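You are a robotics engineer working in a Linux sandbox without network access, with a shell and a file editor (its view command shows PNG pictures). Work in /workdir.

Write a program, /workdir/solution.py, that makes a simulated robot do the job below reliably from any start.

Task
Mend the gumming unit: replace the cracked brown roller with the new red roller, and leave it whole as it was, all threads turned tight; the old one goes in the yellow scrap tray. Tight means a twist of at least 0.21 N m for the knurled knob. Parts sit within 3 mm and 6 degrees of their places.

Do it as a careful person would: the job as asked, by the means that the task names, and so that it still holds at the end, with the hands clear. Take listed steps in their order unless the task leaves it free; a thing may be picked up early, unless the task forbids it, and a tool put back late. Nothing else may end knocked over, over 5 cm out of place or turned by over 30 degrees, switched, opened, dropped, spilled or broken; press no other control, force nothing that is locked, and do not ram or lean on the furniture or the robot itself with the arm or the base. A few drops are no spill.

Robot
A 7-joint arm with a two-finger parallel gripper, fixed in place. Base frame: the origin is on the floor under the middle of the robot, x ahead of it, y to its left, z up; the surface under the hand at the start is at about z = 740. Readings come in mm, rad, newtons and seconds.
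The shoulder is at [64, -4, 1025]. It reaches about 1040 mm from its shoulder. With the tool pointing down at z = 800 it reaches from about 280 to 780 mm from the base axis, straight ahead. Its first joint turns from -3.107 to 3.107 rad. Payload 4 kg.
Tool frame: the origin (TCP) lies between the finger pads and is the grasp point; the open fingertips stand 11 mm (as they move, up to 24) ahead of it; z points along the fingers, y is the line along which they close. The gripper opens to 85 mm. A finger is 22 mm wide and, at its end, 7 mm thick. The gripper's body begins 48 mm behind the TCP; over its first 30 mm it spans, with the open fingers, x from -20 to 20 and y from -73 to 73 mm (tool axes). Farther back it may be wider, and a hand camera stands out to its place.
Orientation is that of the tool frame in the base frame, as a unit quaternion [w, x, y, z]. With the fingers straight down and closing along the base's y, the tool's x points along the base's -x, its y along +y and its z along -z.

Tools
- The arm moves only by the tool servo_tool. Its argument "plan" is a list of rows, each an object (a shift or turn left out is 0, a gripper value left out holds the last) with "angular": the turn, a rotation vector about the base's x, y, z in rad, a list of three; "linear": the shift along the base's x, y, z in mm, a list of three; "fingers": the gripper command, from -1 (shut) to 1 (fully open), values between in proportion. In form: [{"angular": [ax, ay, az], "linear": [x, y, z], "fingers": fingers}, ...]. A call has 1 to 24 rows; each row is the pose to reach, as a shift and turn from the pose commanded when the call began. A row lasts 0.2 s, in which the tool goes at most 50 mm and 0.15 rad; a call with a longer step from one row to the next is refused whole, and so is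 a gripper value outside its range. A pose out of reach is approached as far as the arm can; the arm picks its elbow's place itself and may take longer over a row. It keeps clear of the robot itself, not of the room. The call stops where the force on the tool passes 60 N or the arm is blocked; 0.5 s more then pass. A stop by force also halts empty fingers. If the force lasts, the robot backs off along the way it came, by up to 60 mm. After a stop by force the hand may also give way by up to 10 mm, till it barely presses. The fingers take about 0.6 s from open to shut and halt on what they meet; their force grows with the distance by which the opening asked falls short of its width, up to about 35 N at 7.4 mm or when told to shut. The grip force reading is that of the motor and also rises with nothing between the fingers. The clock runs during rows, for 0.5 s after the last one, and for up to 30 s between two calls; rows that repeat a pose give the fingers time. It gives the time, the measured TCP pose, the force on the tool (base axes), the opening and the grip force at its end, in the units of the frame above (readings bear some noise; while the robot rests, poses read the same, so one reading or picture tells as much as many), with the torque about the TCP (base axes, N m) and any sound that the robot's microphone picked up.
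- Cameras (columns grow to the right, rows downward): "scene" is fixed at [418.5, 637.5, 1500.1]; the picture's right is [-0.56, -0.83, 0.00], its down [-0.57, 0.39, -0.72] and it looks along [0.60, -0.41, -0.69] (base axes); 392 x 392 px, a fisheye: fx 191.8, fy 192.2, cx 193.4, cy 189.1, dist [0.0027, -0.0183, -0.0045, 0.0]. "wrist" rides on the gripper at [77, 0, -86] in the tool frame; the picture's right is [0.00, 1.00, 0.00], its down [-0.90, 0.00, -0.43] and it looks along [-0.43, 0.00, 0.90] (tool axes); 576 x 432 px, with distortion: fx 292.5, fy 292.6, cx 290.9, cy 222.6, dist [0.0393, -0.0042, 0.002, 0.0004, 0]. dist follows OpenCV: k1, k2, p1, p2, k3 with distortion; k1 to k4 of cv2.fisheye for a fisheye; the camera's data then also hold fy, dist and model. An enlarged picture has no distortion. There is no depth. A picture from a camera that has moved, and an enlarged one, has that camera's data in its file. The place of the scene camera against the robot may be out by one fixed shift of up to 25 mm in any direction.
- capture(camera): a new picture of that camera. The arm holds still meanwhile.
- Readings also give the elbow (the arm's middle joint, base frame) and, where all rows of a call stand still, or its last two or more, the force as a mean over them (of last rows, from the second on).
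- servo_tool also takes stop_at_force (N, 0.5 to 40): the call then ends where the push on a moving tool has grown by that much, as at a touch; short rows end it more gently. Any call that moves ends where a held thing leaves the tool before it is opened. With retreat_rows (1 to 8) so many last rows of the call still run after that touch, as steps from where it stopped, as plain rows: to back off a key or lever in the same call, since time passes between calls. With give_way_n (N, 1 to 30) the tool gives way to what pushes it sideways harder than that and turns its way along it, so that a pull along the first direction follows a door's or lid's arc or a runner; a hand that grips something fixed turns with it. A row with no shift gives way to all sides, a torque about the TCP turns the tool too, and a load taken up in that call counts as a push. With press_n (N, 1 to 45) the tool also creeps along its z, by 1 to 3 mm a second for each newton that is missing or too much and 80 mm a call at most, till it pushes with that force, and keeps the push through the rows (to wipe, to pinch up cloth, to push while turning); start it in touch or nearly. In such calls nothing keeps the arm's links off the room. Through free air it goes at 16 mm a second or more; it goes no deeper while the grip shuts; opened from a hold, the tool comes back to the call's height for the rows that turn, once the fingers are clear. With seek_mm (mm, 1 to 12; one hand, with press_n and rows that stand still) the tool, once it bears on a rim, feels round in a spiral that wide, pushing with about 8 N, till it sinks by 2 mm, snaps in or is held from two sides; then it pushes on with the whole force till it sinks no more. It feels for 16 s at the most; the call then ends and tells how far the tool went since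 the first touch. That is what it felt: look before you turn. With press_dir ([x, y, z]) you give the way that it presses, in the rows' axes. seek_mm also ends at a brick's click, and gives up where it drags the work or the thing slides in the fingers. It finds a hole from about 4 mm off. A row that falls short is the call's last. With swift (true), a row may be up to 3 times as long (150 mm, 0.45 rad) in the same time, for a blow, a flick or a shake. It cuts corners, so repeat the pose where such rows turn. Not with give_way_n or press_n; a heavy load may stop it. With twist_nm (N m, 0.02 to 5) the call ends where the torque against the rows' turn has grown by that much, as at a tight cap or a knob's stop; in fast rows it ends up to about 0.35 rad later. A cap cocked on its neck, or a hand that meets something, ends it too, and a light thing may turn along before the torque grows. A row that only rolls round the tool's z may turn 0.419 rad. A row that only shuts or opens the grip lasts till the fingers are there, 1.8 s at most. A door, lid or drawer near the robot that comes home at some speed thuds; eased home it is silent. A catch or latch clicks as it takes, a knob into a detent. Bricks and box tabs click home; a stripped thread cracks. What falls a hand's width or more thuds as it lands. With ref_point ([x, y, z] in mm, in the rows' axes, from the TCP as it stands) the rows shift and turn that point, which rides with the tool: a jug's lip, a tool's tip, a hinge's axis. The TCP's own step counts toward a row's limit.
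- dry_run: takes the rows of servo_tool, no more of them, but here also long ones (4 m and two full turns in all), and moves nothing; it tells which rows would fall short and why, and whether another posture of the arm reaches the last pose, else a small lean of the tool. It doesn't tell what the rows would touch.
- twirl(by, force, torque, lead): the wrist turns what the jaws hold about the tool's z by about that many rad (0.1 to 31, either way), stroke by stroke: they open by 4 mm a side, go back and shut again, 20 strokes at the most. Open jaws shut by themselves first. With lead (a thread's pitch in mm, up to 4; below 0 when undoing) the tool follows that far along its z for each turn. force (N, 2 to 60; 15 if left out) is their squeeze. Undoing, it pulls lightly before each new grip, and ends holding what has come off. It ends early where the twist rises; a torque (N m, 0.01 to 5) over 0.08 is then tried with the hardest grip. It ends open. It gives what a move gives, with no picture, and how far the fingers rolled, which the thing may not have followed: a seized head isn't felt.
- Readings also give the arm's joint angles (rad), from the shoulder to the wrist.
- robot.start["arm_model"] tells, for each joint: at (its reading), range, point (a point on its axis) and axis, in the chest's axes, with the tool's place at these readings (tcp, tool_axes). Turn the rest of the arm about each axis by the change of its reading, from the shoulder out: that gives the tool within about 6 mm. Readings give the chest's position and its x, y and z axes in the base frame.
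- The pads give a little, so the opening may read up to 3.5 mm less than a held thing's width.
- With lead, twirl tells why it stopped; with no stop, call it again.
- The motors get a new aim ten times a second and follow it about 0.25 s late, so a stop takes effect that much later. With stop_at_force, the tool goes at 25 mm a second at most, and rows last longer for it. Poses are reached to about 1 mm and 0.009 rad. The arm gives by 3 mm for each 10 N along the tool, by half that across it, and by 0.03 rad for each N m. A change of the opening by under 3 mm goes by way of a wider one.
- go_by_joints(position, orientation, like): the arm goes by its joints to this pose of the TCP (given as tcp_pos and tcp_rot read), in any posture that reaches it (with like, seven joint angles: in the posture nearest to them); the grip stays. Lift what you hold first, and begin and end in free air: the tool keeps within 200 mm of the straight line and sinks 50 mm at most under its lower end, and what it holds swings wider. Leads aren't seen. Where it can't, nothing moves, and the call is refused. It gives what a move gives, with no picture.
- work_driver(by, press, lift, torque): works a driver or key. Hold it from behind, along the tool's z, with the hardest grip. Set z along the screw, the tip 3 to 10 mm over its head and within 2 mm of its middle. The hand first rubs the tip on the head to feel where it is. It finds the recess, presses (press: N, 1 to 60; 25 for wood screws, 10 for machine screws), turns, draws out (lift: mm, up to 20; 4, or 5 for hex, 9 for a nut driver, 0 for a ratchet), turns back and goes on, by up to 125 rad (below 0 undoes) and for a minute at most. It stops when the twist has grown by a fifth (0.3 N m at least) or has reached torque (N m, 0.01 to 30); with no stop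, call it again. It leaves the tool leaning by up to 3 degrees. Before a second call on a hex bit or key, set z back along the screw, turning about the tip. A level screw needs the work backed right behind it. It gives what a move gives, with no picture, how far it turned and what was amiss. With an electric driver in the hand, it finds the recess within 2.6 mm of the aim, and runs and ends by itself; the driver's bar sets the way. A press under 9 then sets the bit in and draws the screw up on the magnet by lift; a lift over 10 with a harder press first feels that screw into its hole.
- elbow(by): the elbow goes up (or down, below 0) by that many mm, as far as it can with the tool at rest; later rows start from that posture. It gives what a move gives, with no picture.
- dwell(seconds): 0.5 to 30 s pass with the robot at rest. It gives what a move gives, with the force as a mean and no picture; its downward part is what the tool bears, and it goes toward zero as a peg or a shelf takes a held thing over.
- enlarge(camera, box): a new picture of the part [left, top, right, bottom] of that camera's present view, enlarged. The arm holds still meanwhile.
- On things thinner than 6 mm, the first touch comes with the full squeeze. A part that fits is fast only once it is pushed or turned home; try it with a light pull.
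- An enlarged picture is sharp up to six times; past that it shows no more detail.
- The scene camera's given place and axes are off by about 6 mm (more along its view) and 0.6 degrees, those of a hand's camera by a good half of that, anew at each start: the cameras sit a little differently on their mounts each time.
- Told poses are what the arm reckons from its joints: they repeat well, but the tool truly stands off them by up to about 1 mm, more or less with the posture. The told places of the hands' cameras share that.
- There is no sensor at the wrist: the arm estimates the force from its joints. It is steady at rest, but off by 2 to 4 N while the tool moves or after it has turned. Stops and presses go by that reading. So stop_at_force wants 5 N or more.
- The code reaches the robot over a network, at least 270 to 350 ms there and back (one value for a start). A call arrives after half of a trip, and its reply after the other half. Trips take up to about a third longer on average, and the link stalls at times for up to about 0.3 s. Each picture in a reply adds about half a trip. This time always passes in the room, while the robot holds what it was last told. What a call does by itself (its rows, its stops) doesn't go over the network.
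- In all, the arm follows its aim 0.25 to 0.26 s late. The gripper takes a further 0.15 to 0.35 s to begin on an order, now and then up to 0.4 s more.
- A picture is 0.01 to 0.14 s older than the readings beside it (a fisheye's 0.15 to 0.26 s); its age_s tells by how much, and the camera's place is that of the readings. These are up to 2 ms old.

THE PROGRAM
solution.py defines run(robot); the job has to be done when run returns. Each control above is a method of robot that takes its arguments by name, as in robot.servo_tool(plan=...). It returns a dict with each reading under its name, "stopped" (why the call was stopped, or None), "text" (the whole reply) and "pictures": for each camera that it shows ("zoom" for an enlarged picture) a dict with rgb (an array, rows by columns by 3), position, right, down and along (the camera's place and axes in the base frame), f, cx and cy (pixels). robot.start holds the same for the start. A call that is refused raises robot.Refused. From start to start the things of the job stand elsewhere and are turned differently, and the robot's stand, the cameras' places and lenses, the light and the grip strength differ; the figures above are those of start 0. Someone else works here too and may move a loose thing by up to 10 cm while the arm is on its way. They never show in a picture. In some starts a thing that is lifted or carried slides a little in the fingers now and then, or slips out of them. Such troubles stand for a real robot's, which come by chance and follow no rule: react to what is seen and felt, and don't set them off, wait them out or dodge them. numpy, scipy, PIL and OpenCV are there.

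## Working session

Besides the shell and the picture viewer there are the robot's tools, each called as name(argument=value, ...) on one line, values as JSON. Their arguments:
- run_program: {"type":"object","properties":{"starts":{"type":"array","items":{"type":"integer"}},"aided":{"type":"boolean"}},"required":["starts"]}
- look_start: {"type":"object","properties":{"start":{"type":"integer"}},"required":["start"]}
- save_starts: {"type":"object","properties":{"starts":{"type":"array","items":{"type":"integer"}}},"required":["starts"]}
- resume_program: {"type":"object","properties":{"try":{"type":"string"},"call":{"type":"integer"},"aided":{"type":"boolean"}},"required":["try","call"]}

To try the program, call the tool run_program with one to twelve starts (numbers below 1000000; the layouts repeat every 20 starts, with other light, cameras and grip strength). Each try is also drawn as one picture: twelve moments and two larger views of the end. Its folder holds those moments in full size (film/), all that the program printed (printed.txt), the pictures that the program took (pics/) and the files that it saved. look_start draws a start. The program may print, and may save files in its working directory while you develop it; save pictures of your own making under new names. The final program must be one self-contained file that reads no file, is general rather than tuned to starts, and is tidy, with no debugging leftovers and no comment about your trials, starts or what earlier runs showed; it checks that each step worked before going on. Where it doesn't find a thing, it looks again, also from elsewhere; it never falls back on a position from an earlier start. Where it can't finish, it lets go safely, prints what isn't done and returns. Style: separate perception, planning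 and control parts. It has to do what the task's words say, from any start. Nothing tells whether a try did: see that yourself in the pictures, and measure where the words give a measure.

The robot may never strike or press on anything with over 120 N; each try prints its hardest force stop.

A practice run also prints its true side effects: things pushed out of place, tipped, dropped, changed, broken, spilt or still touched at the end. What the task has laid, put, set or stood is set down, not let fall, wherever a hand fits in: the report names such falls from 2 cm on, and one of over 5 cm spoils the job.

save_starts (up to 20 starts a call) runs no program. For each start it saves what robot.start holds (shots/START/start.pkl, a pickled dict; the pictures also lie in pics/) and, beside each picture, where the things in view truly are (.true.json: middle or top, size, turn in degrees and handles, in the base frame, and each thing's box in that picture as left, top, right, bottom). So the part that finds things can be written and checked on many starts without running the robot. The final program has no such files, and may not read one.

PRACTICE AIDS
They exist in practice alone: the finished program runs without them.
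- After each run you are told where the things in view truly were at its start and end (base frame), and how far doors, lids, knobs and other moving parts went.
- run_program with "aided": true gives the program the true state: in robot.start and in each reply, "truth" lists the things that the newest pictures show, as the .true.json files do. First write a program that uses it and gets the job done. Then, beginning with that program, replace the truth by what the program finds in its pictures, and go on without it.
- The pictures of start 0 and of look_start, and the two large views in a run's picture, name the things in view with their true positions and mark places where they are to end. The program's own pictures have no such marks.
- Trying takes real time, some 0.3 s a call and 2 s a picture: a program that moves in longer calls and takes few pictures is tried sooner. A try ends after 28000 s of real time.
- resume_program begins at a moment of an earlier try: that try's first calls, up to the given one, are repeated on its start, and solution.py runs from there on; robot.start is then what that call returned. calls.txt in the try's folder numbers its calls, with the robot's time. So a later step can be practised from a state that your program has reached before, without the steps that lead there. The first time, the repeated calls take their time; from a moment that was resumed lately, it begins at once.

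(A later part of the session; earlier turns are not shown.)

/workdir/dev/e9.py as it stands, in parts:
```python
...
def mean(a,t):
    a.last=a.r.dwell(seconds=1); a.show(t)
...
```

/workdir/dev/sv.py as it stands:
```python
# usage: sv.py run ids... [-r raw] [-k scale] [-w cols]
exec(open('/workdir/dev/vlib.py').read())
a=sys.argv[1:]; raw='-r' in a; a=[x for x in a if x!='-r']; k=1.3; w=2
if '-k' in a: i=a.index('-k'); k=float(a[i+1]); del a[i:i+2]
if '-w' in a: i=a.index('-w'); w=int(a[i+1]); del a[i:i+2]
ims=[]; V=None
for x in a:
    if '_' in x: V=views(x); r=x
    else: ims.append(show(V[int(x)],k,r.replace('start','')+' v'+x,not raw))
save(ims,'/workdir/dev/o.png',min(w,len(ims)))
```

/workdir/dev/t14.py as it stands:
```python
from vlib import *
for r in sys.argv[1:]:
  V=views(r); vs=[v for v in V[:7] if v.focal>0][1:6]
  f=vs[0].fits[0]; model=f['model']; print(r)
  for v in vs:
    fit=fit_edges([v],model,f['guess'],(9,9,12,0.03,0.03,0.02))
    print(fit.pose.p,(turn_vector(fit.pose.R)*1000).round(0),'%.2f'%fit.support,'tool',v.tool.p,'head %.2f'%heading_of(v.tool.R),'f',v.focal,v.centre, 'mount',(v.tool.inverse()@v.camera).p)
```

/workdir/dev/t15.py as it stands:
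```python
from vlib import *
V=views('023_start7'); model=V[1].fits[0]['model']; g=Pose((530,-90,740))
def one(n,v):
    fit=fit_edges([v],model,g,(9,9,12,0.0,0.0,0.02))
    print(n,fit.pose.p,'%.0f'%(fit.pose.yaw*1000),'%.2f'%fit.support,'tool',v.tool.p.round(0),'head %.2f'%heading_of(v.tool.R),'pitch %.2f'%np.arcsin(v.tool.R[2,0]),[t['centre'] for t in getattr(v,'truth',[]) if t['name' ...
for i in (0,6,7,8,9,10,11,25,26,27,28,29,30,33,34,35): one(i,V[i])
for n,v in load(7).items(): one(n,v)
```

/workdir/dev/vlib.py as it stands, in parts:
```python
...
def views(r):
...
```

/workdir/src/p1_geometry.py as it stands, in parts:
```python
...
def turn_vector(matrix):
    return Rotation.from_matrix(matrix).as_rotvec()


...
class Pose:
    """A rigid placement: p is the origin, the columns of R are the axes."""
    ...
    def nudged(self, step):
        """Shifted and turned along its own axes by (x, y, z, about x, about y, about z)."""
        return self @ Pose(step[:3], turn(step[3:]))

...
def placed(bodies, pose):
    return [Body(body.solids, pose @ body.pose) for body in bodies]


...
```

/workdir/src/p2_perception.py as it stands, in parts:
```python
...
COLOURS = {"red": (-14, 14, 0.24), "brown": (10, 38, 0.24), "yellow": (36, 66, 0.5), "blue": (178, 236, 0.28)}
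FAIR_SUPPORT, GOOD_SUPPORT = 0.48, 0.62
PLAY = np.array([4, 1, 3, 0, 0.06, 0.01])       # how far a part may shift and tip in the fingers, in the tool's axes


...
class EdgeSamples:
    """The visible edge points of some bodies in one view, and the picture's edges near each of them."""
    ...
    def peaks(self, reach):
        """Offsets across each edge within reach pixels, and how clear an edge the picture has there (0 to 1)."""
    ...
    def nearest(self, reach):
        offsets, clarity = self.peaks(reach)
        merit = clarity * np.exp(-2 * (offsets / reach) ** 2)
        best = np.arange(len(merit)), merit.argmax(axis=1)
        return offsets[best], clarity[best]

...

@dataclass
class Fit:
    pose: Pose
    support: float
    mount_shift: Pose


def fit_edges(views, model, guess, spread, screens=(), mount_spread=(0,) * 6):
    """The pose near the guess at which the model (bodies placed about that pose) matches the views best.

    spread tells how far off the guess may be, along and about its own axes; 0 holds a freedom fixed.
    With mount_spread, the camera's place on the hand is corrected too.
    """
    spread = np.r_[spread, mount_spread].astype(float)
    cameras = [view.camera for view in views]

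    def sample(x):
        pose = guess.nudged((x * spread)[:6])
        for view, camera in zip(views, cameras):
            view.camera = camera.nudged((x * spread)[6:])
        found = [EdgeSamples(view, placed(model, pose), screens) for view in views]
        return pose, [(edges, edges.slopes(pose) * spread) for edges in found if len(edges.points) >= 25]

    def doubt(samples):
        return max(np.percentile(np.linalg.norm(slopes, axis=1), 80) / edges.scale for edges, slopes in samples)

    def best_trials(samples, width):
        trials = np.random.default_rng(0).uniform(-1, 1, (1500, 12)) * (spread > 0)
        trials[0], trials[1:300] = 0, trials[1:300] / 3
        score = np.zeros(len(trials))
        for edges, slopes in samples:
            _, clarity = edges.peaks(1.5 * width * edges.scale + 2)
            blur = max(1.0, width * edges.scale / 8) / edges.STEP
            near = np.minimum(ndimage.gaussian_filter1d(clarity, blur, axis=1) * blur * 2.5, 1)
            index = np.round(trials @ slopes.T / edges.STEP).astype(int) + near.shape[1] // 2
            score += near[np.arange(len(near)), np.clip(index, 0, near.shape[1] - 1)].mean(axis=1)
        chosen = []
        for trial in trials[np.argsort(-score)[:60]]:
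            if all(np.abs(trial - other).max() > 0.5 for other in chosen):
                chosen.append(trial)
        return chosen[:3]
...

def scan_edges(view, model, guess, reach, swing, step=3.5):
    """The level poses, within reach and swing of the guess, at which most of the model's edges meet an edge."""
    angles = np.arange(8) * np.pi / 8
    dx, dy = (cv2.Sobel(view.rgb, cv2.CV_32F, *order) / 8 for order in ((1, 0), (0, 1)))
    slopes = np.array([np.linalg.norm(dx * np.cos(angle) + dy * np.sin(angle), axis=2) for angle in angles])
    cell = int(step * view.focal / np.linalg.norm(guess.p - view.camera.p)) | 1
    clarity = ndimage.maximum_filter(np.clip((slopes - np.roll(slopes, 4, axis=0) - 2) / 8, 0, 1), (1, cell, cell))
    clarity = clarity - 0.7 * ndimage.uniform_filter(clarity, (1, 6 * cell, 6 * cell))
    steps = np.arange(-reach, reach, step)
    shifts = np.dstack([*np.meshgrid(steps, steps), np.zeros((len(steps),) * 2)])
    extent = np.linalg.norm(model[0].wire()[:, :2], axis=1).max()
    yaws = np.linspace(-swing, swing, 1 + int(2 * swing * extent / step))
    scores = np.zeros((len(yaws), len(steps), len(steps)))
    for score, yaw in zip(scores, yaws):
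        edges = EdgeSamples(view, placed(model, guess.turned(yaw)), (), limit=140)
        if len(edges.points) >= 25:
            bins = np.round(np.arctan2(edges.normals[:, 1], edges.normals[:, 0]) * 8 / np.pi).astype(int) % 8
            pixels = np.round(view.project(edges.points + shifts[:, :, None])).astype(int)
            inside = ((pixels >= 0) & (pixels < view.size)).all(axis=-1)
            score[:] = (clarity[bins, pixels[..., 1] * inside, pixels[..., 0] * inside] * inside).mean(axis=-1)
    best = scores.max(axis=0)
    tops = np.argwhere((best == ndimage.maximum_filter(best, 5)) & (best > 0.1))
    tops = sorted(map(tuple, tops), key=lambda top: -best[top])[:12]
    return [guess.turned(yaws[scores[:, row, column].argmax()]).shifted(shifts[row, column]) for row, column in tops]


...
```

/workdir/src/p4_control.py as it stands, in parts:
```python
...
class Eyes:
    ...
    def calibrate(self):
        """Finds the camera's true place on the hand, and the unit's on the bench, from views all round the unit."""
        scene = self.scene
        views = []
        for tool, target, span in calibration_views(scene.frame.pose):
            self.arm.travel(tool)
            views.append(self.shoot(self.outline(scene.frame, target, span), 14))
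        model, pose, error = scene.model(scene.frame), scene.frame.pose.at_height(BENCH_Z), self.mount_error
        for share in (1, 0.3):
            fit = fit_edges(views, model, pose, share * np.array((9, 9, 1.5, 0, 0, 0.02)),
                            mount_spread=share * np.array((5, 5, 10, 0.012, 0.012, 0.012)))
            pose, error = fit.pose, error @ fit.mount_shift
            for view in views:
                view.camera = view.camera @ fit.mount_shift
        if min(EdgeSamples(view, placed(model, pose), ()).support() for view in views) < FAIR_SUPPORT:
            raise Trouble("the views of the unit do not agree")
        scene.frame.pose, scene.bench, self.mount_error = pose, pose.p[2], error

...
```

```bash
cd /workdir/dev; time python3 t14.py 023_start7 023_start1 023_start9 021_start13 021_start5; time python3 t15.py; grep -n "mount" ../runs/02[13]_start*/log.txt | cut -c1-220 | head -50
```

```text
023_start7
[529.86 -93.53 743.52] [-6.  4.  5.] 0.85 tool [ 528.09  -71.09 1031.56] head -1.56 f 455.5 [286.5 341.9] mount [ 76.6   -0.42 -86.6 ]
[526.33 -88.44 743.33] [2. 6. 6.] 0.88 tool [ 462.17 -195.65  908.01] head 0.00 f 625.5 [350.5 380.4] mount [ 76.6   -0.42 -86.6 ]
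[529.19 -89.62 743.58] [-0.  7.  6.] 0.85 tool [ 505.84  -90.86 1011.82] head 0.00 f 544.6 [287.  365.3] mount [ 76.6   -0.42 -86.6 ]
[529.83 -89.73 743.18] [1. 7. 6.] 0.82 tool [485.94  14.01 923.85] head 0.01 f 559.2 [229.4 377.6] mount [ 76.6   -0.42 -86.6 ]
[525.09 -90.46 742.57] [-0. 11.  8.] 0.85 tool [ 529.61 -169.74 1017.31] head 1.57 f 445.0 [288.7 333.7] mount [ 76.6   -0.42 -86.6 ]
023_start1
[681.24 -82.6  738.11] [4. 4. 5.] 0.87 tool [ 529.46   -0.12 1159.92] head -0.01 f 300.5 [290.9 224.8] mount [ 77.2   -0.05 -86.9 ]
[684.4  -88.88 738.01] [ 3. -2.  2.] 0.87 tool [ 675.72  -63.11 1026.08] head -1.57 f 455.5 [299.9 341.9] mount [ 77.2   -0.05 -86.9 ]
[681.09 -84.29 739.11] [5. 2. 3.] 0.89 tool [ 614.32 -188.26  902.55] head 0.00 f 632.3 [356.4 376.9] mount [ 77.2   -0.05 -86.9 ]
[680.35 -83.91 738.57] [4. 1. 3.] 0.88 tool [ 656.99  -82.59 1006.91] head 0.00 f 546.2 [289.7 366.6] mount [ 77.2   -0.05 -86.9 ]
[680.48 -84.15 737.73] [6. 4. 3.] 0.86 tool [637.6   21.58 918.58] head 0.00 f 561.0 [232.1 375.4] mount [ 77.2   -0.05 -86.9 ]
023_start9
[635.82   8.01 735.9 ] [-5. -6. -1.] 0.87 tool [ 636.56   33.31 1025.73] head -1.56 f 455.5 [284.9 341.9] mount [ 77.2  -0.2 -86.8]
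[632.24  15.42 737.19] [ 6. -4.  1.] 0.90 tool [569.89 -91.09 902.03] head 0.00 f 630.1 [355.1 377.3] mount [ 77.2  -0.2 -86.8]
[631.76  15.75 736.02] [ 5. -5. -0.] 0.86 tool [ 613.11   13.85 1005.93] head 0.00 f 548.0 [285.2 366.2] mount [ 77.2  -0.2 -86.8]
[631.06  15.6  735.34] [ 7. -4. -0.] 0.84 tool [594.09 118.99 917.72] head 0.00 f 564.6 [229.8 375.5] mount [ 77.2  -0.2 -86.8]
[626.44  13.36 736.46] [  8. -29.  -2.] 0.72 tool [ 636.54  -65.91 1010.54] head 1.57 f 442.9 [290.1 332.4] mount [ 77.2  -0.2 -86.8]
021_start13
[547.77 416.39 737.7 ] [ -4.   4. 780.] 0.88 tool [ 513.45  419.54 1029.22] head -0.79 f 455.7 [319.3 341.9] mount [ 77.2   0.1 -86.7]
[544.78 421.74 738.44] [ -3.  -1. 780.] 0.91 tool [567.93 297.61 905.5 ] head 0.78 f 630.1 [353.  377.3] mount [ 77.2   0.1 -86.7]
[544.28 420.51 738.09] [ -5.  -3. 781.] 0.87 tool [ 525.06  402.47 1009.23] head 0.78 f 544.6 [288.8 366.1] mount [ 77.2   0.1 -86.7]
[543.91 420.32 738.57] [ -4.  -2. 781.] 0.87 tool [437.83 464.28 921.29] head 0.78 f 561.0 [230.1 373.5] mount [ 77.2   0.1 -86.7]
[539.75 417.3  738.68] [  2.   0. 779.] 0.86 tool [ 562.08  344.36 1013.61] head 2.35 f 426.4 [238.7 319.4] mount [ 77.2   0.1 -86.7]
021_start5
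[ 345.74 -473.8   741.94] [  -3.    0. -786.] 0.88 tool [ 360.13 -460.93 1031.2 ] head -2.35 f 454.5 [284.2 340.9] mount [ 76.73   0.   -86.75]
[ 346.43 -474.69  742.25] [  -2.   -2. -786.] 0.92 tool [ 224.07 -501.42  907.27] head -0.79 f 625.5 [352.5 379.3] mount [ 76.73   0.   -86.75]
[ 347.06 -475.47  742.54] [  -4.   -4. -785.] 0.89 tool [ 329.64 -458.58 1011.72] head -0.78 f 546.2 [287.9 364.9] mount [ 76.73   0.   -86.75]
[ 346.73 -474.5   742.31] [   0.   -1. -785.] 0.88 tool [ 390.23 -370.31  924.05] head -0.78 f 562.8 [229.  374.9] mount [ 76.73   0.   -86.75]
[ 347.85 -474.04  742.54] [  -1.   -2. -786.] 0.90 tool [ 289.73 -531.2  1016.63] head 0.79 f 444.0 [289.3 332.7] mount [ 76.73   0.   -86.75]
0 [528.69 -89.74 743.99] 5 0.69 tool [ 527.  -57. 1160.] head -0.11 pitch 0.40 [[530.0, -90.0, 814.0]]
6 [528.23 -89.3  744.05] 8 0.82 tool [ 502. -161. 1160.] head -0.35 pitch 0.40 [[530.0, -90.0, 814.0]]
7 [530.   -92.86 743.05] 5 0.83 tool [ 528.  -71. 1032.] head -1.57 pitch 0.00 [[530.0, -90.0, 814.0]]
8 [526.72 -88.78 742.94] 9 0.78 tool [ 463. -195.  908.] head 0.00 pitch 0.30 [[530.0, -90.0, 814.0]]
9 [529.32 -89.04 743.38] 6 0.85 tool [ 505.  -90. 1012.] head 0.01 pitch 0.00 [[530.0, -90.0, 814.0]]
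10 [529.66 -89.68 743.41] 5 0.73 tool [485.  15. 925.] head 0.01 pitch 0.00 [[530.0, -90.0, 814.0]]
11 [525.34 -90.22 742.12] 7 0.79 tool [ 529. -169. 1016.] head 1.58 pitch 0.30 [[530.0, -90.0, 814.0]]
25 [529.99 -93.   743.3 ] 5 0.84 tool [ 528.  -70. 1032.] head -1.57 pitch 0.00 [[530.0, -90.0, 814.0]]
26 [526.67 -88.56 743.29] 8 0.77 tool [ 462. -195.  908.] head 0.00 pitch 0.31 [[530.0, -90.0, 814.0]]
27 [529.45 -89.13 743.38] 6 0.85 tool [ 506.  -90. 1012.] head 0.00 pitch 0.00 [[530.0, -90.0, 814.0]]
28 [529.86 -89.65 743.33] 5 0.73 tool [486.  15. 924.] head 0.01 pitch -0.00 [[530.0, -90.0, 814.0]]
29 [525.42 -90.24 742.26] 7 0.80 tool [ 530. -169. 1017.] head 1.57 pitch 0.30 [[530.0, -90.0, 814.0]]
30 [529.97 -90.46 735.52] 3 0.75 tool [ 442.  -92. 1149.] head 0.00 pitch 0.30 [[530.0, -90.0, 814.0]]
33 [529.22 -99.3  744.23] -5 0.89 tool [ 523. -379.  945.] head -1.75 pitch 0.00 [[530.0, -90.0, 814.0]]
34 [529.44 -90.84 735.68] 3 0.74 tool [ 443.  -93. 1150.] head -0.00 pitch 0.30 [[530.0, -90.0, 814.0]]
35 [529.62 -90.74 735.84] 4 0.74 tool [ 443.  -93. 1150.] head 0.01 pitch 0.30 [[530.0, -90.0, 814.0]]
start [527.86 -93.47 746.69] 10 0.77 tool [ 457.  -47. 1066.] head 3.14 pitch -0.00 []
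survey0 [528.3  -89.63 743.89] 5 0.71 tool [ 527.  -55. 1160.] head -0.12 pitch 0.40 []
survey1 [527.97 -89.07 744.35] 5 0.75 tool [ 454.  -90. 1155.] head 0.00 pitch 0.31 []
calA [529.56 -89.58 743.83] 5 0.84 tool [504. -90. 989.] head -0.00 pitch -0.00 []
calB [525.14 -90.47 742.74] 7 0.76 tool [ 530. -166.  974.] head 1.57 pitch 0.30 []
calC [526.57 -88.99 743.14] 8 0.65 tool [ 464. -195.  894.] head 0.00 pitch 0.30 []
calD [530.21 -93.54 744.56] 5 0.88 tool [529. -63. 989.] head -1.57 pitch -0.00 []
calE [530.13 -90.33 743.97] 5 0.72 tool [486.  15. 910.] head 0.01 pitch -0.00 []
survey2 [527.36 -86.9  742.15] 6 0.82 tool [ 374. -319. 1085.] head 0.00 pitch 0.30 []
survey3 [530.22 -90.01 741.62] 3 0.81 tool [ 373.  139. 1084.] head 0.00 pitch 0.30 []
../runs/021_start10/log.txt:17:  36.6   fit v2 FRAME up1 sup 0.85 at [629.69 -39.84 739.89] yaw -0.001 d [ 1.94 -3.62 -0.11] r[ 0.  0. -0.] mount [  2.69  -1.03 -12.52] r[-5.  4.  1.]
../runs/021_start10/log.txt:18:  36.6   fit v2 FRAME up1 sup 0.85 at [629.68 -39.83 739.89] yaw -0.001 d [-0.    0.01 -0.  ] r[0. 0. 0.] mount [-0.01  0.   -0.01] r[ 0.  0. -0.]
../runs/021_start13/log.txt:14:  30.5   fit v1 FRAME up1 sup 0.89 at [544.02 416.84 740.61] yaw 0.785 d [-0.33 -3.01  0.61] r[0. 0. 4.] mount [ 3.77  3.64 -1.28] r[ 0. -2. -6.]
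../runs/021_start13/log.txt:15:  30.5   fit v1 FRAME up1 sup 0.88 at [544.02 416.83 740.64] yaw 0.785 d [-0.01 -0.    0.03] r[ 0.  0. -0.] mount [ 0.01  0.01 -0.03] r[-0. -0.  0.]
../runs/021_start2/log.txt:14:  30.4   fit v1 FRAME up1 sup 0.85 at [473.47 488.05 740.81] yaw 0.786 d [ 1.18 -2.2   0.81] r[ 0.  0. -2.] mount [ 1.51 -2.65 -0.2 ] r[-4.  2.  2.]
../runs/021_start2/log.txt:15:  30.4   fit v1 FRAME up1 sup 0.85 at [473.47 488.04 740.84] yaw 0.786 d [ 0.   -0.    0.03] r[ 0.  0. -0.] mount [ 0.01 -0.   -0.03] r[-0. -0.  0.]
../runs/021_start4/log.txt:14:  31.1   fit v1 FRAME up1 sup 0.86 at [580.15 -90.35 740.71] yaw 0.001 d [-1.6   1.29  0.71] r[0. 0. 2.] mount [-0.73 -1.1   7.32] r[-4. -2. -2.]
../runs/021_start4/log.txt:15:  31.1   fit v1 FRAME up1 sup 0.86 at [580.16 -90.34 740.72] yaw 0.002 d [0.01 0.01 0.01] r[0. 0. 0.] mount [-0.01 -0.03 -0.03] r[-0.  0. -0.]
../runs/021_start5/log.txt:14:  30.3   fit v1 FRAME up1 sup 0.89 at [ 346.88 -473.73  741.01] yaw -0.784 d [-0.32  1.18  1.01] r[0. 0. 1.] mount [-0.79 -0.65  1.13] r[-3.  0. -1.]
../runs/021_start5/log.txt:15:  30.3   fit v1 FRAME up1 sup 0.89 at [ 346.89 -473.73  740.99] yaw -0.784 d [ 0.    0.   -0.01] r[0. 0. 0.] mount [-0.01 -0.03  0.01] r[-0.  0. -0.]
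../runs/021_start8/log.txt:14:  31.0   fit v1 FRAME up1 sup 0.84 at [579.96 -40.62 740.11] yaw -0.000 d [-3.17 -0.5   0.11] r[0. 0. 4.] mount [ 1.17 -0.28  1.19] r[-8. -2. -4.]
../runs/021_start8/log.txt:15:  31.0   fit v1 FRAME up1 sup 0.84 at [579.96 -40.62 740.09] yaw -0.000 d [ 0.    0.   -0.02] r[0. 0. 0.] mount [-0.   -0.    0.01] r[-0.  0. -0.]
../runs/023_start1/log.txt:16:  34.9   fit v2 FRAME up1 sup 0.86 at [679.77 -88.56 740.89] yaw 0.002 d [-1.76 -5.71  0.89] r[ 0.  0. -3.] mount [ 3.06  2.43 -1.86] r[3. 4. 2.]
../runs/023_start1/log.txt:17:  34.9   fit v2 FRAME up1 sup 0.86 at [679.77 -88.57 740.94] yaw 0.002 d [-0.   -0.    0.05] r[ 0.  0. -0.] mount [ 0.    0.02 -0.05] r[-0. -0.  0.]
../runs/023_start11/log.txt:15:  28.7   fit v1 FRAME up1 sup 0.87 at [ 629.54 -140.39  740.04] yaw -0.001 d [-2.35  1.64  0.04] r[ 0.  0. -4.] mount [0.19 1.29 0.88] r[-3. -1.  3.]
../runs/023_start11/log.txt:16:  28.7   fit v1 FRAME up1 sup 0.87 at [ 629.54 -140.39  740.05] yaw -0.001 d [0.   0.   0.01] r[ 0.  0. -0.] mount [-0.    0.   -0.01] r[ 0. -0.  0.]
../runs/023_start12/log.txt:15:  30.9   fit v1 FRAME up1 sup 0.84 at [ 529.65 -139.47  739.92] yaw 0.003 d [-0.87 -0.87 -0.08] r[ 0.  0. -1.] mount [ 0.98 -0.79  2.4 ] r[-1.  2.  1.]
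../runs/023_start12/log.txt:16:  30.9   fit v1 FRAME up1 sup 0.84 at [ 529.65 -139.47  739.92] yaw 0.003 d [-0. -0. -0.] r[0. 0. 0.] mount [ 0.01 -0.    0.01] r[-0. -0.  0.]
../runs/023_start14/log.txt:15:  32.0   fit v1 FRAME up1 sup 0.85 at [579.6  -40.15 740.06] yaw 0.001 d [ 1.84 -0.09  0.06] r[0. 0. 2.] mount [ 1.98 -1.49  1.68] r[ 2. -2.  0.]
../runs/023_start14/log.txt:16:  32.0   fit v1 FRAME up1 sup 0.85 at [579.6  -40.15 740.05] yaw 0.001 d [-0.  0. -0.] r[0. 0. 0.] mount [-0.   -0.    0.01] r[-0.  0. -0.]
../runs/023_start15/log.txt:15:  30.6   fit v1 FRAME up1 sup 0.86 at [ 529.66 -139.16  740.82] yaw 0.002 d [1.8  0.48 0.82] r[0. 0. 4.] mount [-0.11 -0.6  -1.44] r[ 3. -1. -5.]
../runs/023_start15/log.txt:16:  30.6   fit v1 FRAME up1 sup 0.86 at [ 529.66 -139.16  740.85] yaw 0.002 d [-0.   -0.    0.03] r[ 0.  0. -0.] mount [ 0.    0.01 -0.03] r[-0. -0.  0.]
../runs/023_start6/log.txt:15:  32.4   fit v1 FRAME up1 sup 0.87 at [580.48 109.83 741.46] yaw -0.001 d [ 1.25 -1.4   1.46] r[0. 0. 2.] mount [ 1.95 -0.88  1.86] r[ 0. -1. -2.]
../runs/023_start6/log.txt:16:  32.4   fit v1 FRAME up1 sup 0.87 at [580.48 109.83 741.52] yaw -0.001 d [-0.   -0.01  0.06] r[ 0.  0. -0.] mount [ 0.01  0.01 -0.06] r[-0. -0.  0.]
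../runs/023_start7/log.txt:15:  30.5   fit v1 FRAME up1 sup 0.67 at [527.7  -91.66 733.9 ] yaw 0.003 d [-0.89 -1.87 -6.1 ] r[ 0.  0. -2.] mount [ 1.58 -1.01  9.62] r[5. 1. 3.]
../runs/023_start7/log.txt:16:  30.5   fit v1 FRAME up1 sup 0.67 at [527.69 -91.7  733.42] yaw 0.003 d [-0.01 -0.04 -0.48] r[0. 0. 1.] mount [-0.02 -0.02  0.52] r[ 1.  0. -1.]
../runs/023_start7/log.txt:43:  80.8   fit v7 FRAME up1 sup 0.67 at [527.62 -91.3  734.36] yaw 0.004 d [-0.58 -2.08 -5.64] r[ 0.  0. -3.] mount [ 2.64 -0.55  9.13] r[ 6. -1.  1.]
../runs/023_start7/log.txt:44:  80.8   fit v7 FRAME up1 sup 0.67 at [527.64 -91.34 733.93] yaw 0.005 d [ 0.02 -0.04 -0.43] r[0. 0. 1.] mount [ 0.11 -0.05  0.43] r[ 0. -0. -1.]
../runs/023_start7/log.txt:71: 129.4   fit v13 FRAME up1 sup 0.68 at [527.74 -91.55 734.54] yaw 0.004 d [-0.55 -2.44 -5.46] r[ 0.  0. -2.] mount [ 1.29 -0.92  9.  ] r[5. 2. 2.]
../runs/023_start7/log.txt:72: 129.4   fit v13 FRAME up1 sup 0.68 at [527.76 -91.6  734.11] yaw 0.005 d [ 0.01 -0.06 -0.42] r[0. 0. 1.] mount [ 0.07 -0.03  0.43] r[ 0. -0. -1.]
../runs/023_start7/log.txt:99: 179.1   fit v19 FRAME up1 sup 0.68 at [527.51 -91.15 735.79] yaw 0.003 d [-0.52 -1.79 -4.21] r[ 0.  0. -4.] mount [ 0.67 -0.55  7.8 ] r[3. 3. 4.]
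../runs/023_start7/log.txt:100: 179.1   fit v19 FRAME up1 sup 0.68 at [527.57 -91.41 735.04] yaw 0.004 d [ 0.06 -0.26 -0.75] r[0. 0. 1.] mount [ 0.41 -0.03  0.79] r[ 1. -1. -1.]
../runs/023_start7/log.txt:127: 227.4   fit v25 FRAME up1 sup 0.68 at [527.62 -91.3  734.95] yaw 0.002 d [-0.63 -2.39 -5.05] r[ 0.  0. -5.] mount [ 1.09 -0.65  8.66] r[4. 2. 4.]
../runs/023_start7/log.txt:128: 227.4   fit v25 FRAME up1 sup 0.69 at [527.65 -91.35 734.51] yaw 0.003 d [ 0.03 -0.05 -0.44] r[0. 0. 1.] mount [ 0.06 -0.01  0.44] r[ 1.  0. -1.]
../runs/023_start9/log.txt:15:  31.3   fit v1 FRAME up1 sup 0.87 at [629.75  10.02 739.65] yaw 0.001 d [-7.25 -4.13 -0.35] r[0. 0. 1.] mount [ 3.81  1.64 -3.  ] r[-5.  6.  1.]
../runs/023_start9/log.txt:16:  31.3   fit v1 FRAME up1 sup 0.87 at [629.75  10.02 739.64] yaw 0.001 d [ 0.    0.   -0.01] r[0. 0. 0.] mount [ 0.   -0.01  0.01] r[-0.  0. -0.]
real	0m18.435s
user	0m26.146s
sys	0m1.446s

real	0m14.414s
user	0m22.856s
sys	0m0.543s
```

```bash
cd /workdir; cp -r src dev/src_v2; python3 - <<'E'
import re
p='src/p2_perception.py'; s=open(p).read()
a=s.index('@dataclass\nclass Fit:'); b=s.index('def scan_edges')
new='''@dataclass
class Fit:
    pose: Pose
    supports: list      # one for each view
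    mount_shift: Pose

    @property
    def support(self):
        return np.mean(self.supports)


def fit_edges(views, model, guess, spread, screens=(), mount_spread=(0,) * 6):
    """The pose near the guess at which the model (bodies placed about that pose) matches the views best.

    spread tells how far off the guess may be, along and about its own axes; 0 holds a freedom fixed.
    With mount_spread, the camera's place on the hand is corrected too.
    """
    # The unknowns, each in units of its spread: six of the body, six of the mount, and a shift for each view.
    spread = np.r_[spread, mount_spread, np.full(3 * len(views), ARM_SLACK * (len(views) > 1))]
    count, cameras = len(spread), [view.camera for view in views]
    mixes = [(np.eye(12, count) + np.eye(12, 3, -6) @ np.eye(3, count, 12 + 3 * i)) * spread for i in range(len(views))]

    def sample(x):
        pose, samples = guess.nudged((x * spread)[:6]), []
        for view, camera, mix in zip(views, cameras, mixes):
            view.camera = camera.nudged((mix @ x)[6:])
            edges = EdgeSamples(view, placed(model, pose), screens)
            if len(edges.points) >= 25:
                samples.append((edges, edges.slopes(pose) @ mix))
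        return samples

    def best_trials(samples, width):
        trials = np.random.default_rng(0).uniform(-1, 1, (1500, 12)) @ np.eye(12, count) * (spread > 0)
        trials[0], trials[1:300] = 0, trials[1:300] / 3
        score = np.zeros(len(trials))
        for edges, slopes in samples:
            _, clarity = edges.peaks(1.5 * width * edges.scale + 2)
            blur = max(1.0, width * edges.scale / 8) / edges.STEP
            near = np.minimum(ndimage.gaussian_filter1d(clarity, blur, axis=1) * blur * 2.5, 1)
            index = np.round(trials @ slopes.T / edges.STEP).astype(int) + near.shape[1] // 2
            score += near[np.arange(len(near)), np.clip(index, 0, near.shape[1] - 1)].mean(axis=1)
        chosen = []
        for trial in trials[np.argsort(-score)[:60]]:
            if all(np.abs(trial - other).max() > 0.5 for other in chosen):
                chosen.append(trial)
        return chosen[:3]

    def improve(x, samples, reach):
        rows = []
        for edges, slopes in samples:
            pixels = max(2.0, reach * edges.scale)
            offsets, clarity = edges.nearest(pixels)
            noise = (0.4 + 0.1 * edges.scale) * np.sqrt(max(1, len(offsets) / 100))
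            rows.append(np.c_[slopes, offsets, clarity / noise ** 2, np.full(len(offsets), pixels / 3)])
        rows = np.vstack(rows)
        slopes, (offsets, weight, tolerance) = rows[:, :count], rows[:, count:].T
        step = np.zeros(count)
        for _ in range(6):
            weighted = slopes.T * (weight / (1 + ((offsets - slopes @ step) / tolerance) ** 2))
            step = np.linalg.solve(weighted @ slopes + np.eye(count), weighted @ offsets - x)
        return x + step

    def refine(x, width):
        for reach in np.geomspace(max(width / 2.5, 0.8), 0.6, 5):
            samples = sample(x)
            x = improve(x, samples, reach) if samples else x
        supports = [edges.support() for edges, _ in sample(x)] or [0.0]
        return Fit(guess.nudged((x * spread)[:6]), supports, Pose().nudged((x * spread)[6:12]))

    best, first = Fit(guess, [0.0], Pose()), sample(np.zeros(count))
    if first:
        width = max(np.percentile(np.linalg.norm(slopes, axis=1), 80) / edges.scale for edges, slopes in first)
        best = max((refine(trial, width) for trial in best_trials(first, width)), key=lambda fit: fit.support)
    for view, camera in zip(views, cameras):
        view.camera = camera
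    return best


'''
s=s[:a]+new+s[b:]
s=s.replace('''FAIR_SUPPORT, GOOD_SUPPORT = 0.48, 0.62
''','''FAIR_SUPPORT, GOOD_SUPPORT = 0.48, 0.62
ARM_SLACK = 0.7                                 # how far the tool may stand off its told pose, from view to view
''')
open(p,'w').write(s)
E
cat > dev/t13.py <<'E'
from vlib import *
import vlib
for r in sys.argv[1:]:
    V=views(r); i=[k for k,v in enumerate(V) if v.fits and v.fits[0]['spread'][0]==9][0]; vs=V[i:i+5]
    f=vs[0].fits[0]; model=f['model']; cams=[v.camera for v in vs]
    for zs in (1.5,0.8):
        for v,c in zip(vs,cams): v.camera=c
        pose=f['guess']; err=Pose(); t=time.time()
        for share in (1,.3):
            fit=fit_edges(vs,model,pose,share*np.array((9,9,zs,0,0,0.02)),mount_spread=share*np.array((5,5,10,.012,.012,.012)))
            pose=fit.pose; err=err@fit.mount_shift
            for v in vs: v.camera=v.camera@fit.mount_shift
        print(r,zs,pose.p,err.p,(turn_vector(err.R)*1000).round(0),np.array(fit.supports),'old',vs[0].fits[1]['pose'].p,'%.1f'%(time.time()-t),flush=True)
E
cd dev; python3 t13.py 023_start7 023_start1 023_start6 023_start9 021_start10 021_start4 021_start5 021_start13
```

```text
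023_start7 1.5 [527.78 -91.11 738.3 ] [1.31 1.55 5.62] [ 6.  4. -5.] [0.79 0.43 0.85 0.82 0.82] old [527.69 -91.7  733.42] 4.8
023_start7 0.8 [527.8  -91.21 739.42] [1.38 1.9  4.57] [ 6.  3. -4.] [0.79 0.42 0.84 0.82 0.82] old [527.69 -91.7  733.42] 4.8
023_start1 1.5 [679.78 -88.43 739.88] [ 3.    1.99 -0.94] [ 2.  5. -1.] [0.87 0.89 0.88 0.86 0.85] old [679.77 -88.57 740.94] 4.7
023_start1 0.8 [679.78 -88.44 739.96] [ 3.01  2.02 -1.01] [ 2.  5. -1.] [0.87 0.89 0.88 0.87 0.85] old [679.77 -88.57 740.94] 4.8
023_start6 1.5 [580.46 109.92 740.56] [ 1.94 -1.07  2.71] [ 1. -1. -1.] [0.86 0.92 0.88 0.84 0.88] old [580.48 109.83 741.52] 4.1
023_start6 0.8 [580.46 109.96 740.19] [ 1.91 -1.19  3.06] [ 1. -1. -2.] [0.86 0.92 0.88 0.84 0.87] old [580.48 109.83 741.52] 4.5
023_start9 1.5 [629.73  10.02 739.93] [ 3.72  1.93 -3.23] [-4.  6.  2.] [0.87 0.9  0.88 0.84 0.85] old [629.75  10.02 739.64] 4.6
023_start9 0.8 [629.73  10.01 739.97] [ 3.73  1.94 -3.27] [-4.  6.  2.] [0.87 0.9  0.88 0.85 0.84] old [629.75  10.02 739.64] 4.1
021_start10 1.5 [629.64 -39.79 739.67] [  2.79  -0.62 -12.18] [-4.  4. -1.] [0.85 0.88 0.85 0.85 0.84] old [629.68 -39.83 739.89] 4.2
021_start10 0.8 [629.65 -39.81 739.89] [  2.81  -0.55 -12.38] [-4.  4. -0.] [0.85 0.89 0.85 0.84 0.83] old [629.68 -39.83 739.89] 4.8
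021_start4 1.5 [580.16 -90.25 740.31] [-0.95 -1.27  7.65] [-4. -1. -2.] [0.87 0.89 0.87 0.85 0.85] old [580.16 -90.34 740.72] 4.7
021_start4 0.8 [580.16 -90.23 740.11] [-0.96 -1.33  7.83] [-4. -1. -2.] [0.87 0.89 0.87 0.84 0.85] old [580.16 -90.34 740.72] 4.1
021_start5 1.5 [ 346.91 -473.71  740.68] [-0.67 -0.57  1.55] [-2. -1.  2.] [0.88 0.92 0.88 0.88 0.9 ] old [ 346.89 -473.73  740.99] 4.7
021_start5 0.8 [ 346.93 -473.68  740.23] [-0.69 -0.71  1.97] [-2. -1.  2.] [0.88 0.92 0.88 0.88 0.9 ] old [ 346.89 -473.73  740.99] 5.6
021_start13 1.5 [543.99 416.93 739.94] [ 3.73  3.27 -0.73] [-0. -2. -7.] [0.87 0.92 0.87 0.87 0.87] old [544.02 416.83 740.64] 4.5
021_start13 0.8 [543.99 416.92 739.98] [ 3.73  3.28 -0.77] [-0. -2. -7.] [0.87 0.91 0.87 0.87 0.87] old [544.02 416.83 740.64] 5.4
```

```bash
cd /workdir; python3 - <<'E'
p='src/p2_perception.py'; s=open(p).read()
s=s.replace('''    supports: list      # one for each view
    mount_shift: Pose

    @property
    def support(self):
        return np.mean(self.supports)
''','''    support: float
    mount_shift: Pose
''')
s=s.replace('''        supports = [edges.support() for edges, _ in sample(x)] or [0.0]
        return Fit(guess.nudged((x * spread)[:6]), supports, Pose().nudged((x * spread)[6:12]))''','''        support = sum(edges.support() for edges, _ in sample(x)) / len(views)
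        return Fit(guess.nudged((x * spread)[:6]), support, Pose().nudged((x * spread)[6:12]))''')
s=s.replace("Fit(guess, [0.0], Pose())","Fit(guess, 0.0, Pose())").replace("ARM_SLACK = 0.7 ","ARM_SLACK = 1.0 ")
open(p,'w').write(s)
p='src/p4_control.py'; s=open(p).read()
s=s.replace("(9, 9, 1.5, 0, 0, 0.02)","(9, 9, 0.8, 0, 0, 0.02)")
s=s.replace("        if min(EdgeSamples(view, placed(model, pose), ()).support() for view in views) < FAIR_SUPPORT:","        if fit.support < GOOD_SUPPORT:")
open(p,'w').write(s)
E
cd dev; sed -i 's/np.array(fit.supports)/round(fit.support,2)/; s/for zs in (1.5,0.8)/for zs in (0.8,)/' t13.py; python3 t13.py 023_start7 023_start15 019_start3 019_start17 2>&1 | tail; python3 sv.py 023_start15 25 26 023_start7 39 40 023_start9 34 35 023_start12 32 33 -r -k 0.8 -w 4; grep -n INSPECTED ../runs/023_start*/log.txt | cut -c1-200 | awk -F: '{c[$1]++; if(c[$1]<9) print}'
```

```text
023_start7 0.8 [527.83 -91.23 739.62] [1.35 1.93 4.36] [ 6.  4. -7.] 0.74 old [527.69 -91.7  733.42] 5.4
023_start15 0.8 [ 529.66 -139.03  740.03] [-0.8  -0.97 -0.75] [ 3.  1. -4.] 0.86 old [ 529.66 -139.16  740.85] 4.4
019_start3 0.8 [679.35   9.96 739.98] [-0.99  1.42 -0.67] [-2.  1.  3.] 0.93 old [679.34  10.01 739.45] 5.1
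019_start17 0.8 [629.75 -39.48 739.98] [ 2.54 -0.4   4.41] [-2.  4. -3.] 0.87 old [629.71 -39.29 737.78] 5.2
../runs/023_start1/log.txt:31:  54.5 INSPECTED True red roller kind 0  (array([ 638.64, -424.46,  766.68]), 12, np.float64(0.0)) true ([638.0, -426.0, 767.0], 12.0, 0) v9
../runs/023_start1/log.txt:201: 419.2 INSPECTED True left keeper kind 0  (array([528.1 ,  70.76, 741.25]), 14, np.float64(0.0)) true ([529.0, 70.0, 747.0], -76.0, 0) v25
../runs/023_start1/log.txt:268: 491.4 INSPECTED True right keeper kind 0  (array([ 569.73, -267.15,  741.07]), 1, np.float64(0.0)) true ([570.0, -268.0, 747.0], -89.0, 0) v32
../runs/023_start1/log.txt:324: 554.5 INSPECTED True blue roller kind 0  (array([533.85, -86.4 , 758.49]), 90, np.float64(0.0)) true ([534.0, -87.0, 758.0], -90.0, 8) v40
../runs/023_start1/log.txt:376: 610.6 INSPECTED True brown roller kind 0 seat (array([677.83, -87.5 , 775.63]), 91, np.float64(0.0)) true ([679.0, -89.0, 778.0], -90.0, 1) v47
../runs/023_start1/log.txt:453: 703.6 INSPECTED True red roller kind 0  (array([ 640.13, -421.8 ,  766.94]), 12, np.float64(0.0)) true ([640.0, -423.0, 767.0], 12.0, 26) v58
../runs/023_start1/log.txt:498: 757.3 INSPECTED True red roller kind 0 seat (array([678.1 , -88.18, 778.18]), 90, np.float64(0.0)) true ([678.0, -89.0, 778.0], 90.0, 26) v64
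../runs/023_start11/log.txt:30:  48.6 INSPECTED True red roller kind 0  (array([ 581.61, -449.58,  766.98]), 175, np.float64(0.0)) true ([582.0, -449.0, 767.0], -5.0, 0) v8
../runs/023_start11/log.txt:205: 425.0 INSPECTED False left keeper kind 0  False true ([630.0, -245.0, 833.0], -90.0, 0) v25
../runs/023_start11/log.txt:211: 435.1 INSPECTED False left keeper kind 0  False true ([499.0, 20.0, 747.0], -90.0, 0) v27
../runs/023_start11/log.txt:217: 445.7 INSPECTED False left keeper kind 0  False true ([499.0, 20.0, 747.0], -90.0, 0) v29
../runs/023_start11/log.txt:241: 467.6 INSPECTED True left keeper kind 0  (array([498.85,  19.92, 740.68]), 0, np.float64(0.0)) true ([499.0, 20.0, 747.0], -90.0, 0) v32
../runs/023_start11/log.txt:301: 525.0 INSPECTED False right keeper kind 0  False true ([539.0, -280.0, 748.0], -127.0, 90) v38
../runs/023_start11/log.txt:307: 535.2 INSPECTED False right keeper kind 0  False true ([539.0, -280.0, 748.0], -127.0, 90) v40
../runs/023_start11/log.txt:313: 545.7 INSPECTED False right keeper kind 0  False true ([539.0, -280.0, 748.0], -127.0, 90) v42
../runs/023_start12/log.txt:30:  50.2 INSPECTED True red roller kind 0  (array([ 574.66, -380.15,  764.62]), 162, np.float64(0.0)) true ([575.0, -381.0, 764.0], -18.0, 0) v8
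../runs/023_start12/log.txt:247: 477.0 INSPECTED False blue roller kind 0  False true ([493.0, -141.0, 799.0], -69.0, 136) v32
../runs/023_start12/log.txt:257: 491.0 INSPECTED False blue roller kind 0  False true ([493.0, -141.0, 799.0], -69.0, 136) v35
../runs/023_start12/log.txt:267: 505.2 INSPECTED False blue roller kind 0  False true ([493.0, -141.0, 799.0], -69.0, 136) v38
../runs/023_start12/log.txt:272: 515.4 INSPECTED False blue roller kind 0  False true ([493.0, -141.0, 799.0], -69.0, 136) v40
../runs/023_start12/log.txt:282: 529.2 INSPECTED False blue roller kind 0  False true ([493.0, -141.0, 799.0], -69.0, 136) v43
../runs/023_start12/log.txt:287: 539.5 INSPECTED False blue roller kind 0  False true ([493.0, -141.0, 799.0], -69.0, 136) v45
../runs/023_start12/log.txt:297: 553.8 INSPECTED False blue roller kind 0  False true ([493.0, -141.0, 799.0], -69.0, 136) v48
../runs/023_start14/log.txt:30:  52.5 INSPECTED True red roller kind 0  (array([ 603.41, -345.43,  767.16]), 12, np.float64(0.0)) true ([604.0, -345.0, 767.0], 12.0, 0) v8
../runs/023_start14/log.txt:126: 228.3 INSPECTED False left knob kind 0  False true ([493.0, 94.0, 751.0], -163.0, 48) v15
../runs/023_start14/log.txt:144: 242.1 INSPECTED False left knob kind 0  False true ([493.0, 94.0, 751.0], -163.0, 48) v17
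../runs/023_start14/log.txt:162: 253.9 INSPECTED False left knob kind 0  False true ([493.0, 94.0, 751.0], -163.0, 48) v19
../runs/023_start14/log.txt:196: 270.7 INSPECTED False left knob kind 0  False true ([493.0, 94.0, 751.0], -163.0, 48) v22
../runs/023_start14/log.txt:214: 285.0 INSPECTED False left knob kind 0  False true ([493.0, 94.0, 751.0], -163.0, 48) v24
../runs/023_start14/log.txt:232: 297.2 INSPECTED False left knob kind 0  False true ([493.0, 94.0, 751.0], -163.0, 48) v26
../runs/023_start14/log.txt:266: 313.9 INSPECTED False left knob kind 0  False true ([493.0, 94.0, 751.0], -163.0, 48) v29
../runs/023_start15/log.txt:30:  50.2 INSPECTED True red roller kind 0  (array([ 564.5 , -409.91,  764.46]), 81, np.float64(0.0)) true ([564.0, -411.0, 764.0], -99.0, 0) v8
../runs/023_start15/log.txt:125: 224.8 INSPECTED True left knob kind 0 seat (array([502.05, -34.28, 847.39]), -180, np.float64(0.05)) true ([503.0, -35.0, 855.0], 91.0, 0) v15
../runs/023_start15/log.txt:247: 440.5 INSPECTED False right knob kind 0  False true ([379.0, -259.0, 751.0], 96.0, 48) v25
../runs/023_start15/log.txt:265: 455.7 INSPECTED False right knob kind 0  False true ([379.0, -259.0, 751.0], 96.0, 48) v27
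../runs/023_start15/log.txt:299: 474.1 INSPECTED False right knob kind 0  False true ([379.0, -259.0, 751.0], 96.0, 48) v30
../runs/023_start15/log.txt:317: 487.7 INSPECTED False right knob kind 0  False true ([379.0, -259.0, 751.0], 96.0, 48) v32
../runs/023_start15/log.txt:350: 505.0 INSPECTED False right knob kind 0  False true ([379.0, -259.0, 751.0], 96.0, 48) v35
../runs/023_start15/log.txt:368: 518.1 INSPECTED False right knob kind 0  False true ([380.0, 80.0, 749.0], 82.0, 0) v37
../runs/023_start6/log.txt:30:  52.8 INSPECTED True red roller kind 0  (array([ 555.48, -181.26,  768.01]), 13, np.float64(0.0)) true ([555.0, -181.0, 767.0], 13.0, 0) v8
../runs/023_start6/log.txt:176: 375.7 INSPECTED True right knob kind 0  (array([440.3 ,  -1.27, 740.8 ]), 46, np.float64(0.0)) true ([440.0, -1.0, 749.0], -28.0, 0) v19
../runs/023_start6/log.txt:235: 447.8 INSPECTED True left keeper kind 0 seat (array([580.34, 214.75, 827.27]), 0, np.float64(0.0)) true ([580.0, 215.0, 833.0], -90.0, 0) v25
../runs/023_start6/log.txt:323: 541.7 INSPECTED True right keeper kind 0  (array([448.01, -60.44, 740.88]), 0, np.float64(0.0)) true ([448.0, -60.0, 747.0], -90.0, 0) v35
../runs/023_start6/log.txt:409: 642.3 INSPECTED True brown roller kind 0 seat (array([580.22, 111.16, 778.78]), 90, np.float64(0.0)) true ([580.0, 111.0, 778.0], -90.0, 63) v47
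../runs/023_start6/log.txt:677: 946.6 INSPECTED True brown roller kind 0  (array([640.17, 449.21, 763.06]), -180, np.float64(0.0)) true ([640.0, 449.0, 762.0], 0.0, 64) v81
../runs/023_start7/log.txt:142: 247.7 INSPECTED True red roller kind 0  (array([ 523.4 , -358.22,  757.97]), 116, np.float64(0.0)) true ([526.0, -358.0, 764.0], -65.0, 0) v32
../runs/023_start7/log.txt:238: 426.9 INSPECTED False left knob kind 0  False true ([577.0, 132.0, 753.0], -65.0, 90) v39
../runs/023_start7/log.txt:256: 441.8 INSPECTED False left knob kind 0  False true ([577.0, 132.0, 753.0], -65.0, 90) v41
../runs/023_start7/log.txt:274: 457.1 INSPECTED False left knob kind 0  False true ([577.0, 132.0, 753.0], -65.0, 90) v43
../runs/023_start7/log.txt:308: 475.9 INSPECTED False left knob kind 0  False true ([577.0, 132.0, 753.0], -65.0, 90) v46
../runs/023_start7/log.txt:326: 490.7 INSPECTED False left knob kind 0  False true ([577.0, 132.0, 753.0], -65.0, 90) v48
../runs/023_start7/log.txt:344: 505.5 INSPECTED False left knob kind 0  False true ([577.0, 132.0, 753.0], -65.0, 90) v50
../runs/023_start7/log.txt:378: 525.5 INSPECTED False left knob kind 0  False true ([577.0, 132.0, 753.0], -65.0, 90) v53
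../runs/023_start9/log.txt:30:  52.1 INSPECTED True red roller kind 0  (array([ 608.74, -267.97,  763.13]), 78, np.float64(0.0)) true ([609.0, -268.0, 764.0], 78.0, 0) v8
../runs/023_start9/log.txt:178: 386.6 INSPECTED True right knob kind 2  (array([482.1 , -49.15, 740.82]), 32, np.float64(0.0)) true ([482.0, -49.0, 749.0], 19.0, 180) v19
../runs/023_start9/log.txt:288: 529.7 INSPECTED False blue roller kind 0  False true ([637.0, 93.0, 834.0], -60.0, 64) v34
../runs/023_start9/log.txt:298: 543.4 INSPECTED False blue roller kind 0  False true ([637.0, 93.0, 834.0], -60.0, 64) v37
../runs/023_start9/log.txt:309: 561.5 INSPECTED False blue roller kind 0  False true ([637.0, 93.0, 834.0], -60.0, 64) v41
../runs/023_start9/log.txt:319: 576.0 INSPECTED False blue roller kind 0  False true ([637.0, 93.0, 834.0], -60.0, 64) v44
../runs/023_start9/log.txt:353: 630.1 INSPECTED False blue roller kind 0  False true ([637.0, 93.0, 834.0], -60.0, 64) v52
../runs/023_start9/log.txt:363: 643.7 INSPECTED False blue roller kind 0  False true ([637.0, 93.0, 834.0], -60.0, 64) v55
```

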